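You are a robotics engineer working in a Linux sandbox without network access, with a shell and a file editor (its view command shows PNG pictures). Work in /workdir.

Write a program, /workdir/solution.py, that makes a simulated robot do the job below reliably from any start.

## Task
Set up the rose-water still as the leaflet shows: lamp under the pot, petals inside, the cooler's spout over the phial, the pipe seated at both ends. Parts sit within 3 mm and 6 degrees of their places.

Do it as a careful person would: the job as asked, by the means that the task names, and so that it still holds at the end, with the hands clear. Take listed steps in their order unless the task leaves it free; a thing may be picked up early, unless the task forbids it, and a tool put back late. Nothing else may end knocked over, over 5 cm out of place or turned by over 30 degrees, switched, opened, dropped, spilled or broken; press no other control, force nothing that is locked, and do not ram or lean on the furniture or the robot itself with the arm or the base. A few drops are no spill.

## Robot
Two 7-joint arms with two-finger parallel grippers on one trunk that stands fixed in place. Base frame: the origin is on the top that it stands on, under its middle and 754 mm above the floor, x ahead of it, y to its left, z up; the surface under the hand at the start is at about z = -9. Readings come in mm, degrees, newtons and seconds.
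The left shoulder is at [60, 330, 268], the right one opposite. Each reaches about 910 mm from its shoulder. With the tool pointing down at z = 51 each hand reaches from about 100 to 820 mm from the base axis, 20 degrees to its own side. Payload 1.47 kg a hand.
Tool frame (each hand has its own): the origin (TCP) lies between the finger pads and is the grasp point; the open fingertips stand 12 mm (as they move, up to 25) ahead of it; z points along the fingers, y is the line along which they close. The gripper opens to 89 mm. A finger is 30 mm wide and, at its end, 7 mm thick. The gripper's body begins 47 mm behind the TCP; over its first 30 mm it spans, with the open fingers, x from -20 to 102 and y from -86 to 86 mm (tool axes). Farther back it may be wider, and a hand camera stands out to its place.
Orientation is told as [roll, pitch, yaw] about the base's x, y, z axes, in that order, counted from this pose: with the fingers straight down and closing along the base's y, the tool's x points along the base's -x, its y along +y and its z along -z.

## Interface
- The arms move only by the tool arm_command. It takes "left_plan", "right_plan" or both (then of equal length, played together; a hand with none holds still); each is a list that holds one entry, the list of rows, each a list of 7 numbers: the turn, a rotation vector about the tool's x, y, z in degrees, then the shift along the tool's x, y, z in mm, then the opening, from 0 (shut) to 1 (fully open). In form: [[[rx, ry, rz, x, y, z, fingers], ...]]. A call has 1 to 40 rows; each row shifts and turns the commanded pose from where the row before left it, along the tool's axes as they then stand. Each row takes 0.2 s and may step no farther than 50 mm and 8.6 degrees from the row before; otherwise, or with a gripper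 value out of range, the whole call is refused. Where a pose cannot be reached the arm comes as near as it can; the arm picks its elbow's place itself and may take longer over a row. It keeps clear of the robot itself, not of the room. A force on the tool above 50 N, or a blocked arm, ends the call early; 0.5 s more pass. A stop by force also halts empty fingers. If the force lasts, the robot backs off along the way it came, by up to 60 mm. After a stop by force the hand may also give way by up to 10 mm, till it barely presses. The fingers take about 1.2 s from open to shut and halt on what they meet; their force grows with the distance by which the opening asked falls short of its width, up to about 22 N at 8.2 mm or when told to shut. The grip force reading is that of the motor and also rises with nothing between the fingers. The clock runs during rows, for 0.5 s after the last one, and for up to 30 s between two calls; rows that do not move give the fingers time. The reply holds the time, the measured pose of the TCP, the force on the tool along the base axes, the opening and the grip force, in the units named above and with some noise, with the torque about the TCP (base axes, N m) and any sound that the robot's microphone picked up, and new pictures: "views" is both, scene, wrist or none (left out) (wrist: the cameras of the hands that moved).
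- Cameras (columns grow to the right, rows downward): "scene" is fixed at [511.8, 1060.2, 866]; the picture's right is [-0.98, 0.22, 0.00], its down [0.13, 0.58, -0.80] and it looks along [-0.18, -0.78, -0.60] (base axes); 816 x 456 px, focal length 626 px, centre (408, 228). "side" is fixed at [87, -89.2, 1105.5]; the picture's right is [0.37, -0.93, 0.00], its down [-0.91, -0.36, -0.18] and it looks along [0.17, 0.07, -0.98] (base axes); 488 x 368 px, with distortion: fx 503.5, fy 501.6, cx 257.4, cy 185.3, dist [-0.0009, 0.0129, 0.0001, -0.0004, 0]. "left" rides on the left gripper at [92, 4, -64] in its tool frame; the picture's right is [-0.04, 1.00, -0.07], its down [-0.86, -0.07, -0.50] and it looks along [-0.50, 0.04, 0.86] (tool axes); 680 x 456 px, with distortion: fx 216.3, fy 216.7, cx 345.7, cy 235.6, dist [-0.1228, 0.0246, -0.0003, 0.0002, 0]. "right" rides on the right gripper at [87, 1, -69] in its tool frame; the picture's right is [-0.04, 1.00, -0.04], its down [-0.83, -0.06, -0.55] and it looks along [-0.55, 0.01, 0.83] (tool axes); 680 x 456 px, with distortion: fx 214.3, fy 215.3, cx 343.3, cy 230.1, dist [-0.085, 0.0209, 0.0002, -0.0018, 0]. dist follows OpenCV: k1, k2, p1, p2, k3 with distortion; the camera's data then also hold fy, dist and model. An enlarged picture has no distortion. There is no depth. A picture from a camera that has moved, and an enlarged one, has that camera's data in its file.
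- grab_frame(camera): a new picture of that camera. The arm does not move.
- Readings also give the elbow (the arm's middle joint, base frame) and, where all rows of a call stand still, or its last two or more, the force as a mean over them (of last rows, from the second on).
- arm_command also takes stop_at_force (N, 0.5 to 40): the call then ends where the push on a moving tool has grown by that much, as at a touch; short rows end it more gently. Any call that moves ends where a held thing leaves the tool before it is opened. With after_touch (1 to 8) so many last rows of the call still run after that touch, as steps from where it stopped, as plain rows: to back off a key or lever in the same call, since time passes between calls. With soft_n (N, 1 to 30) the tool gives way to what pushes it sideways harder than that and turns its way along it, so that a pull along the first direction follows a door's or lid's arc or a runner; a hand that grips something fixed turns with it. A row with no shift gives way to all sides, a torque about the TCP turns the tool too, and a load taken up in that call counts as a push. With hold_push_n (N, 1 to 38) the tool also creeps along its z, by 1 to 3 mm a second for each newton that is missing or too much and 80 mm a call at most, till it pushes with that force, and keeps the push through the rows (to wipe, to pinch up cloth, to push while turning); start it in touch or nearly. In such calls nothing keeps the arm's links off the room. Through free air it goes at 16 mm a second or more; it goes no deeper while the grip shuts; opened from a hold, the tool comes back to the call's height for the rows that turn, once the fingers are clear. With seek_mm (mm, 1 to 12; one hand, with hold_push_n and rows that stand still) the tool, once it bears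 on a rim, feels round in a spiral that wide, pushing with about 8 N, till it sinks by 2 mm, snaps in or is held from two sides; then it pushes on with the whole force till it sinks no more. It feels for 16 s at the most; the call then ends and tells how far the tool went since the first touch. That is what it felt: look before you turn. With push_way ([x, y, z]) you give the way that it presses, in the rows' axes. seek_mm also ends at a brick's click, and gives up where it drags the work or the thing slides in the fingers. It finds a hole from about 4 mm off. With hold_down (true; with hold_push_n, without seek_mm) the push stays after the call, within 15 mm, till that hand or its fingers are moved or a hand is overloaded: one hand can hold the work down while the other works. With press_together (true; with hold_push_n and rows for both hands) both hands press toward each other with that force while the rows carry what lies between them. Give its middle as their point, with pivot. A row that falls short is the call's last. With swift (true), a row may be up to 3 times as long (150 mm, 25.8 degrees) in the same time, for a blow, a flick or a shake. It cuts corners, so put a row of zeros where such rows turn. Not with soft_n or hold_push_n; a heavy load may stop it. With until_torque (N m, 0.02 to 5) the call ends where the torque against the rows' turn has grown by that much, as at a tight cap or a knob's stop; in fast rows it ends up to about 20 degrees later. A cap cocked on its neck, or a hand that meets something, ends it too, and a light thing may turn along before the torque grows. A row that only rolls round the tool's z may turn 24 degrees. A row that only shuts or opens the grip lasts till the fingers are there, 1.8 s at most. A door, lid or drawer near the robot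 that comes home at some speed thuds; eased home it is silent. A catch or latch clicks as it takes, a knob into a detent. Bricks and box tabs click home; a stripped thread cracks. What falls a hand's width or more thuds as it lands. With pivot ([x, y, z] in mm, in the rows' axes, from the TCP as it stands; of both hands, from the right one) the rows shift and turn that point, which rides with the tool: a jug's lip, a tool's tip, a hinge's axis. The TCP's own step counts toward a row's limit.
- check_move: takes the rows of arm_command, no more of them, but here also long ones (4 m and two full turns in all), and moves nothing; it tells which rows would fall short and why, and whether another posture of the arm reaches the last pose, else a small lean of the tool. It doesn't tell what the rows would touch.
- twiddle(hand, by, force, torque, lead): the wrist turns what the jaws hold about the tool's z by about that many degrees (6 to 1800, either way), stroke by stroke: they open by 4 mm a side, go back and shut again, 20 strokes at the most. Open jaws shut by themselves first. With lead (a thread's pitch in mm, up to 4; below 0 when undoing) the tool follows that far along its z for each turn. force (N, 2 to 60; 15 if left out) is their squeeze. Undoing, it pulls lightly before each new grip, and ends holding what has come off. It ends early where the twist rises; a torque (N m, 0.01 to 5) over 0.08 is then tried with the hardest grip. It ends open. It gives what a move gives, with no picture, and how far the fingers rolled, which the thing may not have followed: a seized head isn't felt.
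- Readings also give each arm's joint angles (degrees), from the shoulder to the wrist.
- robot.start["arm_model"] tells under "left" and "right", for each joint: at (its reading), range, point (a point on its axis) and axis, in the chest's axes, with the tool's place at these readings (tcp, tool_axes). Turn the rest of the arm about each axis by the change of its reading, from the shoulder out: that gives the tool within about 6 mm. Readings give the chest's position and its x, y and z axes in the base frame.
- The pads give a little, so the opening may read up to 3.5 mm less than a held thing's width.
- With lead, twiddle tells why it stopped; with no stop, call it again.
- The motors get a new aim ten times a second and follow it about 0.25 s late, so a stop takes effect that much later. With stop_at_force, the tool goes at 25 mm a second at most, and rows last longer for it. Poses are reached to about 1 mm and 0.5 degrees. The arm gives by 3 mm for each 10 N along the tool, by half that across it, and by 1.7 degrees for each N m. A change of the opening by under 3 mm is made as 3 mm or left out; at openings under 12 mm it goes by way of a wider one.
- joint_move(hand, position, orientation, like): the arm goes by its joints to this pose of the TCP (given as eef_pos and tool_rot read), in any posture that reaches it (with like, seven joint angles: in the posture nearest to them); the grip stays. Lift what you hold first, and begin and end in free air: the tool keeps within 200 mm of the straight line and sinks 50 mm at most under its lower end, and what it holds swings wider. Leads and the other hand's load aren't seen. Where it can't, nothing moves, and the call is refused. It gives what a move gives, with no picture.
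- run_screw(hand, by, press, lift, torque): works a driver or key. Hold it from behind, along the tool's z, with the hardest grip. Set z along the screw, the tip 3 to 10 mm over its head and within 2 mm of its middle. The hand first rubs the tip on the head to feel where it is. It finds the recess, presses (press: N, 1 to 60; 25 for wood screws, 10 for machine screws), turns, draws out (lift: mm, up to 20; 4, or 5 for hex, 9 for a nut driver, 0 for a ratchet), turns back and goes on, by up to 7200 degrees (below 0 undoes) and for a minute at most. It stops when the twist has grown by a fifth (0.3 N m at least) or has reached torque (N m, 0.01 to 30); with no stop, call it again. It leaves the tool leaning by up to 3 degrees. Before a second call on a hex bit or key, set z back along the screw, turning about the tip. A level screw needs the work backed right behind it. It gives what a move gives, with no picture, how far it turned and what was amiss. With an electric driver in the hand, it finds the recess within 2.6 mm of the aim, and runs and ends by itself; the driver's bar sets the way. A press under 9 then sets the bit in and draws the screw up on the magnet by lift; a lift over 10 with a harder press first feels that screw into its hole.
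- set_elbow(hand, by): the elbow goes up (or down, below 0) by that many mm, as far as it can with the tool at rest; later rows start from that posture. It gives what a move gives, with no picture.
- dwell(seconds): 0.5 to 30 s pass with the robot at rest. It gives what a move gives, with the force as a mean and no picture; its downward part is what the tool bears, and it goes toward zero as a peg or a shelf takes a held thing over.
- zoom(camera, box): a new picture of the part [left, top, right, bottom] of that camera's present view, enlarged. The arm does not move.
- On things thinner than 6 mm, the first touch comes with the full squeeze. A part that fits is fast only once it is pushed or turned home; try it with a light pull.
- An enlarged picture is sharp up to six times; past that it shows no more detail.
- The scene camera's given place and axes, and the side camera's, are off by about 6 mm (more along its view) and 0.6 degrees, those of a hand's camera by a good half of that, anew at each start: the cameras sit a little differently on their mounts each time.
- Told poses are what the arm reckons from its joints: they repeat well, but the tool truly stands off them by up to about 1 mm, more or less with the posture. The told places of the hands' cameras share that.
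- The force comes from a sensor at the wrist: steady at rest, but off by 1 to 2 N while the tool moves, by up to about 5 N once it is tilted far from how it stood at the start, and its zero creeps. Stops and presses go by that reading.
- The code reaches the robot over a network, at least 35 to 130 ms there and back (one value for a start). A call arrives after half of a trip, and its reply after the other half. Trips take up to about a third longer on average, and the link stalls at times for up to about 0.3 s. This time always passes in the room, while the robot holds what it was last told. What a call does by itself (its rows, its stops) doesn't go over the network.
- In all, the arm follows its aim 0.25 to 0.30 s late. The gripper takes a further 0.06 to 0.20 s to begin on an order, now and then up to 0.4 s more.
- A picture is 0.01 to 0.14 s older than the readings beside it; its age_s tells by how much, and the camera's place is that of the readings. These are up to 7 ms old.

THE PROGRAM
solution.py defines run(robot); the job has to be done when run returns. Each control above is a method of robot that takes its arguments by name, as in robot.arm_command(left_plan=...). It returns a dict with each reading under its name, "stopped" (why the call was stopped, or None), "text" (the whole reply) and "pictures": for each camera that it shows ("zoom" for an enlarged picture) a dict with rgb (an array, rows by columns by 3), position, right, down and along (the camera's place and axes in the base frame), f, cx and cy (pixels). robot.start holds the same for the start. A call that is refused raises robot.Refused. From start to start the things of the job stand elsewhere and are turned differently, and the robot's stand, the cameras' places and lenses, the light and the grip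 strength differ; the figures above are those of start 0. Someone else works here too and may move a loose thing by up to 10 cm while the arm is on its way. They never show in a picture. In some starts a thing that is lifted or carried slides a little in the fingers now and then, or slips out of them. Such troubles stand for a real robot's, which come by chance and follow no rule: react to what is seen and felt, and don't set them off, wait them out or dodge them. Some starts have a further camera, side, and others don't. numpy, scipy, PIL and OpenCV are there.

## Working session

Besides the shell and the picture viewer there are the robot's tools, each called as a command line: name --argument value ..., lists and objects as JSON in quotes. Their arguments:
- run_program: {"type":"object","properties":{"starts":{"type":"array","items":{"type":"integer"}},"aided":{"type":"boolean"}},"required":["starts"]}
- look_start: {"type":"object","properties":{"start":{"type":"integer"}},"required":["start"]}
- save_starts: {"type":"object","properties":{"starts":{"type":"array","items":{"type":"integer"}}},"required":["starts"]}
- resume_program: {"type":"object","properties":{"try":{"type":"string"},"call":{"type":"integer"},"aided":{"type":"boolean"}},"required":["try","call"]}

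Start 0 reads:
clock: 0.0
left_eef_pos: [462.7, 19.3, 252.1]
left_tool_rot: [0.0, 0.0, 0.0]
left_force: [0.0, 0.0, 0.0]
left_wrist_torque: [0.0, 0.0, 0.0]
left_width: 88.9
left_grip_force: 0.1
left_joint angles: [24.4, 6.7, 14.0, 105.1, -1.7, 68.3, -141.1]
left_elbow: [131.8, 283.0, 553.1]
right_eef_pos: [429.6, -416.8, 315.6]
right_tool_rot: [0.0, 0.1, 0.0]
right_force: [0.0, 0.0, 0.0]
right_wrist_torque: [0.0, 0.0, 0.0]
right_width: 88.9
right_grip_force: 0.0
right_joint angles: [-65.4, -27.7, 41.7, 121.3, 18.2, 80.7, 149.8]
right_elbow: [50.2, -223.0, 545.8]
chest position: [0.3, 0.1, 268.1]
chest axes: [[1.0, -0.0001, 0.0], [0.0001, 1.0, 0.0], [0.0, 0.0, 1.0]]
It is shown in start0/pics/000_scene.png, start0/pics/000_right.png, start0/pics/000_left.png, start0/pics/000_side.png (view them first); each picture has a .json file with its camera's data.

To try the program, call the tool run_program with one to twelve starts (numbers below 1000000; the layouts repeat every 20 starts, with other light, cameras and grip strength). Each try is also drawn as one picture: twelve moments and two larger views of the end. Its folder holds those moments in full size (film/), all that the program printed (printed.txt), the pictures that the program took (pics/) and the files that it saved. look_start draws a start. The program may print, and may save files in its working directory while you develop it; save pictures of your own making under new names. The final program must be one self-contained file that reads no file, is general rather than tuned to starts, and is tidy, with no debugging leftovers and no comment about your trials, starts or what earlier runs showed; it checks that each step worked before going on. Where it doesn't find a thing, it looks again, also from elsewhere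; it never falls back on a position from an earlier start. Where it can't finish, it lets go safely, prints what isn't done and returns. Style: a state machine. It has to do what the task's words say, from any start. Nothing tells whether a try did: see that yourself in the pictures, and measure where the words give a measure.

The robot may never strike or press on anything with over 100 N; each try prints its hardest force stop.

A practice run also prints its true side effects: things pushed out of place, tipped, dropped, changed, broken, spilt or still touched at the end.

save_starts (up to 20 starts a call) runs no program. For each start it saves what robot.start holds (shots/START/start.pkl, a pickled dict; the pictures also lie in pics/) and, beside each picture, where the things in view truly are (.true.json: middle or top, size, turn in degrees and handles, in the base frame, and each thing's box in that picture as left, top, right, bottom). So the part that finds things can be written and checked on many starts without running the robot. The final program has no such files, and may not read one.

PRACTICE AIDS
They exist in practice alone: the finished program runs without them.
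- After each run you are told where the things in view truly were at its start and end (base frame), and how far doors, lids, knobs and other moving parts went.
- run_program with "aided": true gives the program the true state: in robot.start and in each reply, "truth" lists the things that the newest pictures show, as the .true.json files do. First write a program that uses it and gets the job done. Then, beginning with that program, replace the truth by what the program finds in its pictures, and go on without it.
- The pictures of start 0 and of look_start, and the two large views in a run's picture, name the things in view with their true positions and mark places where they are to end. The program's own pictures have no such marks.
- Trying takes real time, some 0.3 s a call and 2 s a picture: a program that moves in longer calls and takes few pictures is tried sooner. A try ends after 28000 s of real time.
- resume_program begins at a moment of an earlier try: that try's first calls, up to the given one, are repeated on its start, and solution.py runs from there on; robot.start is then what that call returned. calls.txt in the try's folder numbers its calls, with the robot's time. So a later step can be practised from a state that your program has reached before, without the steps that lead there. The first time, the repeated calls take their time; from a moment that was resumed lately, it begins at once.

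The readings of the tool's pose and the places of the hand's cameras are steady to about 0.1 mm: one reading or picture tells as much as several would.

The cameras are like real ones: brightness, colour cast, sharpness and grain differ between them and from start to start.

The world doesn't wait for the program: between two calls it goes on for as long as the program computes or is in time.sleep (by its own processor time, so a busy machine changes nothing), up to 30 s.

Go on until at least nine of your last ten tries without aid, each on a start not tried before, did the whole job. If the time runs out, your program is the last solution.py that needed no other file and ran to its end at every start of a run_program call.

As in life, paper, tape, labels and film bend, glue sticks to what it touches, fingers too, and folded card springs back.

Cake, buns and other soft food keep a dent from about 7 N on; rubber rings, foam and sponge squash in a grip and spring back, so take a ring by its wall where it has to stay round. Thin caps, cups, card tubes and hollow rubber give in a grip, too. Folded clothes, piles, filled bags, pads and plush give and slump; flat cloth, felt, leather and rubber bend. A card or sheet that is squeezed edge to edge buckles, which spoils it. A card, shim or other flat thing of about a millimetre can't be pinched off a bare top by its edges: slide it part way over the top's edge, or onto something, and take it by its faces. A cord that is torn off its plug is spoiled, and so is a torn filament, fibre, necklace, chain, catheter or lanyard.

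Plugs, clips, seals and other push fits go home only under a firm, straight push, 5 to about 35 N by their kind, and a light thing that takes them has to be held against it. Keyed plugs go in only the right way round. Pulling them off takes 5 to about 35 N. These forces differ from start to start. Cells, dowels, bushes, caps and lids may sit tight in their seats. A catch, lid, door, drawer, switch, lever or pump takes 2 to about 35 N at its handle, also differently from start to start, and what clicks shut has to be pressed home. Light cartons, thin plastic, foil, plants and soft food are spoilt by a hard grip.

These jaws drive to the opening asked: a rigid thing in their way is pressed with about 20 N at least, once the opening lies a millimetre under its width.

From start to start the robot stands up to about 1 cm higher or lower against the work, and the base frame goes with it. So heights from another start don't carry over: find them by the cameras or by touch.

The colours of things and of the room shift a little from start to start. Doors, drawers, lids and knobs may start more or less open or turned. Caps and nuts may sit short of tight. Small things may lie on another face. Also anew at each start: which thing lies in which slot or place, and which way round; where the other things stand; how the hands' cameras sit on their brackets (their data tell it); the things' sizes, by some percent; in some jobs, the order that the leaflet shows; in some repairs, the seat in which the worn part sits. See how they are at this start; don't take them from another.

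```bash
cd /workdir && ls -laR . | head -60 && cat start0/pics/*.json
```

```text
.:
total 16
drwxr-xr-x  4 agent agent 4096 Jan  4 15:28 .
drwxr-xr-x 22 root  root  4096 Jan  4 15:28 ..
drwxr-xr-x  2 agent agent 4096 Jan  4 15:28 pics
drwxr-xr-x  3 agent agent 4096 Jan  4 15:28 start0

./pics:
total 8
drwxr-xr-x 2 agent agent 4096 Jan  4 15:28 .
drwxr-xr-x 4 agent agent 4096 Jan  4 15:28 ..

./start0:
total 12
drwxr-xr-x 3 agent agent 4096 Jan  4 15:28 .
drwxr-xr-x 4 agent agent 4096 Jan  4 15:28 ..
drwxr-xr-x 2 agent agent 4096 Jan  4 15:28 pics

./start0/pics:
total 1836
drwxr-xr-x 2 agent agent   4096 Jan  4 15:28 .
drwxr-xr-x 3 agent agent   4096 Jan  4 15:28 ..
-rw-r--r-- 1 agent agent    273 Jan  1  1970 000_left.json
-rw-r--r-- 1 agent agent 440216 Jan  1  1970 000_left.png
-rw-r--r-- 1 agent agent    272 Jan  1  1970 000_right.json
-rw-r--r-- 1 agent agent 462977 Jan  1  1970 000_right.png
-rw-r--r-- 1 agent agent    196 Jan  1  1970 000_scene.json
-rw-r--r-- 1 agent agent 665997 Jan  1  1970 000_scene.png
-rw-r--r-- 1 agent agent    271 Jan  1  1970 000_side.json
-rw-r--r-- 1 agent agent 276265 Jan  1  1970 000_side.png
{"position": [371.6, 22.8, 316.3], "right": [0.0455, 0.9966, 0.0687], "down": [0.8643, -0.0737, 0.4974], "along": [0.5008, 0.0368, -0.8648], "f": 216.3, "cx": 345.7, "cy": 235.6, "fy": 216.7, "dist": [-0.1228, 0.0246, -0.0003, 0.0002, 0], "model": "radial", "age_s": 0.076}{"position": [342.2, -415.6, 384.9], "right": [0.0467, 0.9979, 0.0439], "down": [0.8334, -0.0631, 0.549], "along": [0.5506, 0.011, -0.8347], "f": 214.3, "cx": 343.3, "cy": 230.1, "fy": 215.3, "dist": [-0.085, 0.0209, 0.0002, -0.0018, 0], "model": "radial", "age_s": 0.098}{"position": [511.8, 1060.2, 866.0], "right": [-0.9755, 0.2199, 0.0], "down": [0.1309, 0.5809, -0.8034], "along":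 [-0.1766, -0.7837, -0.5955], "f": 626.4, "cx": 408.0, "cy": 228.0, "age_s": 0.093}{"position": [87.0, -89.2, 1105.5], "right": [0.3691, -0.9294, 0.0], "down": [-0.914, -0.363, -0.1814], "along": [0.1686, 0.067, -0.9834], "f": 503.5, "cx": 257.4, "cy": 185.3, "fy": 501.6, "dist": [-0.0009, 0.0129, 0.0001, -0.0004, 0], "model": "radial", "age_s": 0.068}
```

View /workdir/start0/pics/000_scene.png

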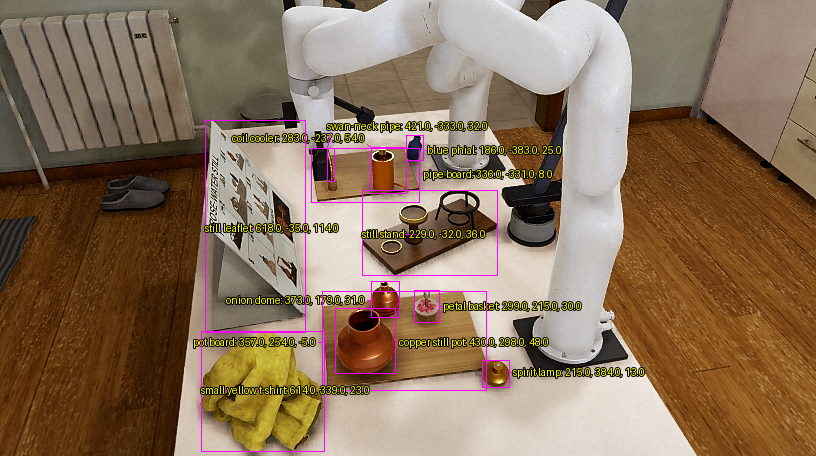

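View /workdir/start0/pics/000_right.png

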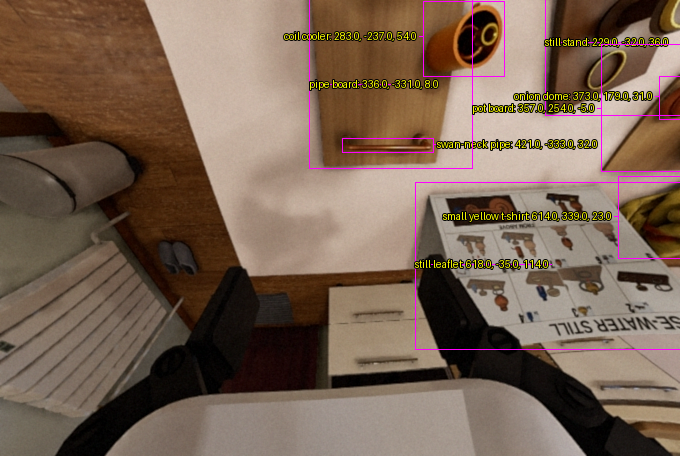

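View /workdir/start0/pics/000_left.png

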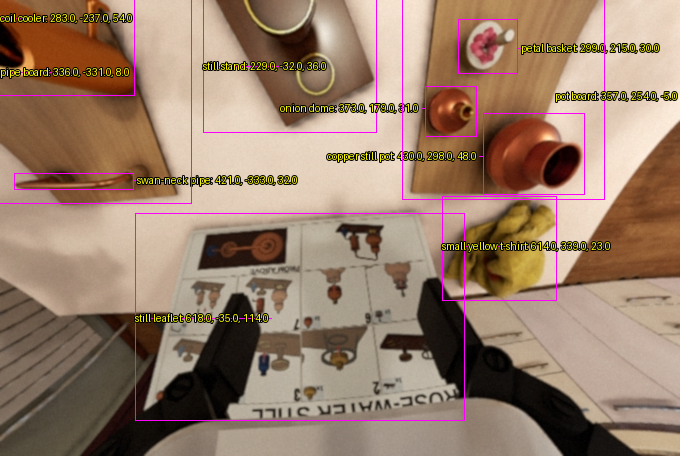

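View /workdir/start0/pics/000_side.png

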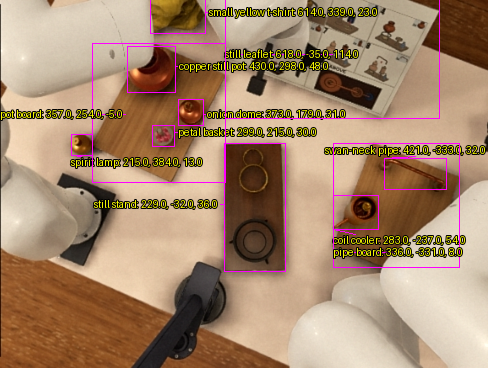

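save_starts --starts '[0,1,2,3,4,5,6,7,8,9,10,11,12,13,14,15,16,17,18,19]'

```text
shots/0: start.pkl, pics/000_scene.true.json, pics/000_right.true.json, pics/000_left.true.json, pics/000_side.true.json
shots/1: start.pkl, pics/000_scene.true.json, pics/000_right.true.json, pics/000_left.true.json, pics/000_side.true.json
shots/2: start.pkl, pics/000_scene.true.json, pics/000_right.true.json, pics/000_left.true.json, pics/000_side.true.json
shots/3: start.pkl, pics/000_scene.true.json, pics/000_right.true.json, pics/000_left.true.json, pics/000_side.true.json
shots/4: start.pkl, pics/000_scene.true.json, pics/000_right.true.json, pics/000_left.true.json, pics/000_side.true.json
shots/5: start.pkl, pics/000_scene.true.json, pics/000_right.true.json, pics/000_left.true.json, pics/000_side.true.json
shots/6: start.pkl, pics/000_scene.true.json, pics/000_right.true.json, pics/000_left.true.json, pics/000_side.true.json
shots/7: start.pkl, pics/000_scene.true.json, pics/000_right.true.json, pics/000_left.true.json, pics/000_side.true.json
shots/8: start.pkl, pics/000_scene.true.json, pics/000_right.true.json, pics/000_left.true.json, pics/000_side.true.json
shots/9: start.pkl, pics/000_scene.true.json, pics/000_right.true.json, pics/000_left.true.json, pics/000_side.true.json
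shots/10: start.pkl, pics/000_scene.true.json, pics/000_right.true.json, pics/000_left.true.json, pics/000_side.true.json
shots/11: start.pkl, pics/000_scene.true.json, pics/000_right.true.json, pics/000_left.true.json, pics/000_side.true.json
shots/12: start.pkl, pics/000_scene.true.json, pics/000_right.true.json, pics/000_left.true.json, pics/000_side.true.json
shots/13: start.pkl, pics/000_scene.true.json, pics/000_right.true.json, pics/000_left.true.json, pics/000_side.true.json
shots/14: start.pkl, pics/000_scene.true.json, pics/000_right.true.json, pics/000_left.true.json, pics/000_side.true.json
shots/15: start.pkl, pics/000_scene.true.json, pics/000_right.true.json, pics/000_left.true.json, pics/000_side.true.json
shots/16: start.pkl, pics/000_scene.true.json, pics/000_right.true.json, pics/000_left.true.json, pics/000_side.true.json
shots/17: start.pkl, pics/000_scene.true.json, pics/000_right.true.json, pics/000_left.true.json, pics/000_side.true.json
shots/18: start.pkl, pics/000_scene.true.json, pics/000_right.true.json, pics/000_left.true.json, pics/000_side.true.json
shots/19: start.pkl, pics/000_scene.true.json, pics/000_right.true.json, pics/000_left.true.json, pics/000_side.true.json
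```

```bash
cd /workdir && ls -R shots | head -40; nproc; free -g; python3 -c "import cv2, numpy, scipy; print(cv2.__version__, numpy.__version__, scipy.__version__)"; python3 --version; pip list 2>/dev/null
```

```text
shots:
0
1
10
11
12
13
14
15
16
17
18
19
2
3
4
5
6
7
8
9

shots/0:
pics
start.pkl

shots/0/pics:
000_left.json
000_left.png
000_left.true.json
000_right.json
000_right.png
000_right.true.json
000_scene.json
000_scene.png
000_scene.true.json
000_side.json
000_side.png
000_side.true.json

2
               total        used        free      shared  buff/cache   available
Mem:               3           0           3           0           0           3
Swap:              0           0           0
4.12.0 2.3.5 1.16.1
Python 3.13.15
```

```bash
cd /workdir && cat shots/0/pics/000_scene.true.json; echo; python3 -c "
import pickle
s=pickle.load(open('shots/0/start.pkl','rb'))
for k,v in s.items():
    if k=='pictures':
        for c,p in v.items(): print(c,{a:(b if a!='rgb' else (b.shape,b.dtype)) for a,b in p.items()})
    else: print(k,repr(v))
"; python3 -c "import matplotlib" ; python3 -c "import torch"; python3 -c "import sklearn"; python3 -c "import numba"; which gcc g++ cc
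```

```text
{"time_s": 0.0, "things": [{"name": "still stand", "centre": [229.0, -32.0, 36.0], "size": [284.0, 129.0, 90.0], "yaw": 23.0, "tilt": 0, "foot_top_z": [-9.0, 81.0], "box": [362, 190, 497, 275]}, {"name": "spirit lamp", "centre": [215.0, 384.0, 13.0], "size": [45.0, 45.0, 37.0], "yaw": -113.0, "tilt": 11, "foot_top_z": [-11.0, 37.0], "box": [482, 360, 509, 387]}, {"name": "blue phial", "centre": [186.0, -383.0, 25.0], "size": [38.0, 38.0, 61.0], "yaw": 62.0, "tilt": 13, "foot_top_z": [-11.0, 61.0], "box": [406, 135, 423, 160]}, {"name": "copper still pot", "centre": [430.0, 298.0, 48.0], "size": [106.0, 103.0, 98.0], "yaw": 5.0, "tilt": 0, "foot_top_z": [-2.0, 97.0], "box": [335, 308, 395, 373]}, {"name": "petal basket", "centre": [299.0, 215.0, 30.0], "size": [47.0, 47.0, 62.0], "yaw": -140.0, "tilt": 0, "foot_top_z": [-2.0, 61.0], "box": [414, 290, 439, 322]}, {"name": "onion dome", "centre": [373.0, 179.0, 31.0], "size": [56.0, 56.0, 64.0], "yaw": -57.0, "tilt": 0, "foot_top_z": [-2.0, 63.0], "box": [371, 281, 399, 317]}, {"name": "coil cooler", "centre": [283.0, -237.0, 54.0], "size": [90.0, 55.0, 112.0], "yaw": 145.0, "tilt": 0, "foot_top_z": [-2.0, 110.0], "box": [371, 147, 406, 193]}, {"name": "swan-neck pipe", "centre": [421.0, -333.0, 32.0], "size": [137.0, 9.0, 67.0], "yaw": -91.0, "tilt": 0, "foot_top_z": [-2.0, 66.0], "box": [327, 148, 334, 181]}, {"name": "still leaflet", "centre": [618.0, -35.0, 114.0], "size": [391.0, 179.0, 247.0], "yaw": -89.0, "tilt": 0, "foot_top_z": [-9.0, 238.0], "box": [205, 120, 305, 332]}, {"name": "pipe board", "centre": [336.0, -331.0, 8.0], "size": [208.0, 255.0, 34.0], "yaw": -91.0, "tilt": 0, "foot_top_z": [-9.0, 25.0], "box": [311, 148, 419, 202]}, {"name": "pot board", "centre": [357.0, 254.0, -5.0], "size": [203.0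, 283.0, 8.0], "yaw": -93.0, "tilt": 0, "foot_top_z": [-9.0, -2.0], "box": [322, 291, 486, 390]}, {"name": "small yellow t-shirt", "centre": [614.0, 339.0, 23.0], "corners": [[516.0, 385.0, -8.0], [683.0, 238.0, -6.0], [714.0, 285.0, -5.0], [569.0, 458.0, -1.0]], "top_z": 102.0, "own_corners": [[693.0, 341.0, -8.0], [621.0, 335.0, -8.0], [567.0, 439.0, -8.0], [667.0, 261.0, -8.0]], "lies_open": 0.2, "neck": [531.0, 363.0, -4.0], "box": [201, 331, 324, 451]}]}
stopped None
text 'clock: 0.0\nleft_eef_pos: [462.7, 19.3, 252.1]\nleft_tool_rot: [0.0, 0.0, 0.0]\nleft_force: [0.0, 0.0, 0.0]\nleft_wrist_torque: [0.0, 0.0, 0.0]\nleft_width: 88.9\nleft_grip_force: 0.1\nleft_joint angles: [24.4, 6.7, 14.0, 105.1, -1.7, 68.3, -141.1]\nleft_elbow: [131.8, 283.0, 553.1]\nright_eef_pos: [429.6, -416.8, 315.6]\nright_tool_rot: [0.0, 0.1, 0.0]\nright_force: [0.0, 0.0, 0.0]\nright_wrist_torque: [0.0, 0.0, 0.0]\nright_width: 88.9\nright_grip_force: 0.0\nright_joint angles: [-65.4, -27.7, 41.7, 121.3, 18.2, 80.7, 149.8]\nright_elbow: [50.2, -223.0, 545.8]\nchest position: [0.3, 0.1, 268.1]\nchest axes: [[1.0, -0.0001, 0.0], [0.0001, 1.0, 0.0], [0.0, 0.0, 1.0]]'
clock 0.0
left_eef_pos [462.7, 19.3, 252.1]
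left_tool_rot [0.0, 0.0, 0.0]
left_force [0.0, 0.0, 0.0]
left_wrist_torque [0.0, 0.0, 0.0]
left_width 88.9
left_grip_force 0.1
left_joint angles [24.4, 6.7, 14.0, 105.1, -1.7, 68.3, -141.1]
left_elbow [131.8, 283.0, 553.1]
right_eef_pos [429.6, -416.8, 315.6]
right_tool_rot [0.0, 0.1, 0.0]
right_force [0.0, 0.0, 0.0]
right_wrist_torque [0.0, 0.0, 0.0]
right_width 88.9
right_grip_force 0.0
right_joint angles [-65.4, -27.7, 41.7, 121.3, 18.2, 80.7, 149.8]
right_elbow [50.2, -223.0, 545.8]
chest position [0.3, 0.1, 268.1]
chest axes [[1.0, -0.0001, 0.0], [0.0001, 1.0, 0.0], [0.0, 0.0, 1.0]]
scene {'position': array([ 511.8, 1060.2,  866. ]), 'right': array([-0.9755,  0.2199,  0.    ]), 'down': array([ 0.1309,  0.5809, -0.8034]), 'along': array([-0.1766, -0.7837, -0.5955]), 'f': 626.4, 'cx': 408.0, 'cy': 228.0, 'age_s': 0.093, 'rgb': ((456, 816, 3), dtype('uint8'))}
right {'position': array([ 342.2, -415.6,  384.9]), 'right': array([0.0467, 0.9979, 0.0439]), 'down': array([ 0.8334, -0.0631,  0.549 ]), 'along': array([ 0.5506,  0.011 , -0.8347]), 'f': 214.3, 'cx': 343.3, 'cy': 230.1, 'fy': 215.3, 'dist': array([-0.085 ,  0.0209,  0.0002, -0.0018,  0.    ]), 'model': 'radial', 'age_s': 0.098, 'rgb': ((456, 680, 3), dtype('uint8'))}
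left {'position': array([371.6,  22.8, 316.3]), 'right': array([0.0455, 0.9966, 0.0687]), 'down': array([ 0.8643, -0.0737,  0.4974]), 'along': array([ 0.5008,  0.0368, -0.8648]), 'f': 216.3, 'cx': 345.7, 'cy': 235.6, 'fy': 216.7, 'dist': array([-0.1228,  0.0246, -0.0003,  0.0002,  0.    ]), 'model': 'radial', 'age_s': 0.076, 'rgb': ((456, 680, 3), dtype('uint8'))}
side {'position': array([  87. ,  -89.2, 1105.5]), 'right': array([ 0.3691, -0.9294,  0.    ]), 'down': array([-0.914 , -0.363 , -0.1814]), 'along': array([ 0.1686,  0.067 , -0.9834]), 'f': 503.5, 'cx': 257.4, 'cy': 185.3, 'fy': 501.6, 'dist': array([-0.0009,  0.0129,  0.0001, -0.0004,  0.    ]), 'model': 'radial', 'age_s': 0.068, 'rgb': ((368, 488, 3), dtype('uint8'))}
arm_model {'left': {'at': [24.43, 6.7, 13.95, 105.11, -1.73, 68.34, -141.07], 'range': [[-175.0, 175.0], [-116.0, 118.0], [-175.0, 175.0], [-3.0, 181.0], [-175.0, 175.0], [-95.0, 178.0], [-175.0, 175.0]], 'point': [[60.0, 330.0, 0.0], [60.0, 330.0, 0.0], [91.1, 315.9, 291.0], [132.0, 283.4, 285.1], [403.4, 67.2, 231.0], [403.4, 67.2, 231.0], [462.5, 19.4, 134.1]], 'axis': [[0.0, 0.0, -1.0], [0.4135, 0.9105, 0.0], [-0.1062, 0.0482, -0.9932], [0.6194, 0.7846, -0.0281], [-0.7233, 0.5842, 0.3683], [0.6283, 0.778, 0.0], [-0.0007, 0.0006, 1.0]], 'slides': [False, False, False, False, False, False, False], 'tcp': [462.7, 19.3, -15.7], 'tool_axes': [[-1.0, 0.0, -0.0007], [0.0, 1.0, -0.0006], [0.0007, -0.0006, -1.0]]}, 'right': {'at': [-65.4, -27.68, 41.67, 121.26, 18.23, 80.69, 149.8], 'range': [[-175.0, 175.0], [-116.0, 118.0], [-175.0, 175.0], [-3.0, 181.0], [-175.0, 175.0], [-95.0, 178.0], [-175.0, 175.0]], 'point': [[60.0, -330.0, 0.0], [60.0, -330.0, 0.0], [3.3, -206.3, 259.5], [49.5, -223.3, 277.7], [364.1, -378.5, 294.6], [364.1, -378.5, 294.6],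 [429.6, -416.7, 197.5]], 'axis': [[0.0, 0.0, 1.0], [0.9092, 0.4163, 0.0], [-0.1934, 0.4224, 0.8856], [0.4341, 0.8463, -0.3088], [0.8525, -0.4967, -0.1628], [0.5034, 0.864, -0.0002], [-0.001, 0.0004, -1.0]], 'slides': [False, False, False, False, False, False, False], 'tcp': [429.5, -416.7, 47.7], 'tool_axes': [[-1.0, 0.0005, 0.001], [0.0005, 1.0, 0.0004], [-0.001, 0.0004, -1.0]]}}Traceback (most recent call last):
  File "<string>", line 1, in <module>
    import matplotlib
ModuleNotFoundError: No module named 'matplotlib'
Traceback (most recent call last):
  File "<string>", line 1, in <module>
    import torch
ModuleNotFoundError: No module named 'torch'
Traceback (most recent call last):
  File "<string>", line 1, in <module>
    import sklearn
ModuleNotFoundError: No module named 'sklearn'
Traceback (most recent call last):
  File "<string>", line 1, in <module>
    import numba
ModuleNotFoundError: No module named 'numba'
which: no gcc in (/usr/local/sbin:/usr/local/bin:/usr/sbin:/usr/bin:/sbin:/bin)
which: no g++ in (/usr/local/sbin:/usr/local/bin:/usr/sbin:/usr/bin:/sbin:/bin)
which: no cc in (/usr/local/sbin:/usr/local/bin:/usr/sbin:/usr/bin:/sbin:/bin)
```

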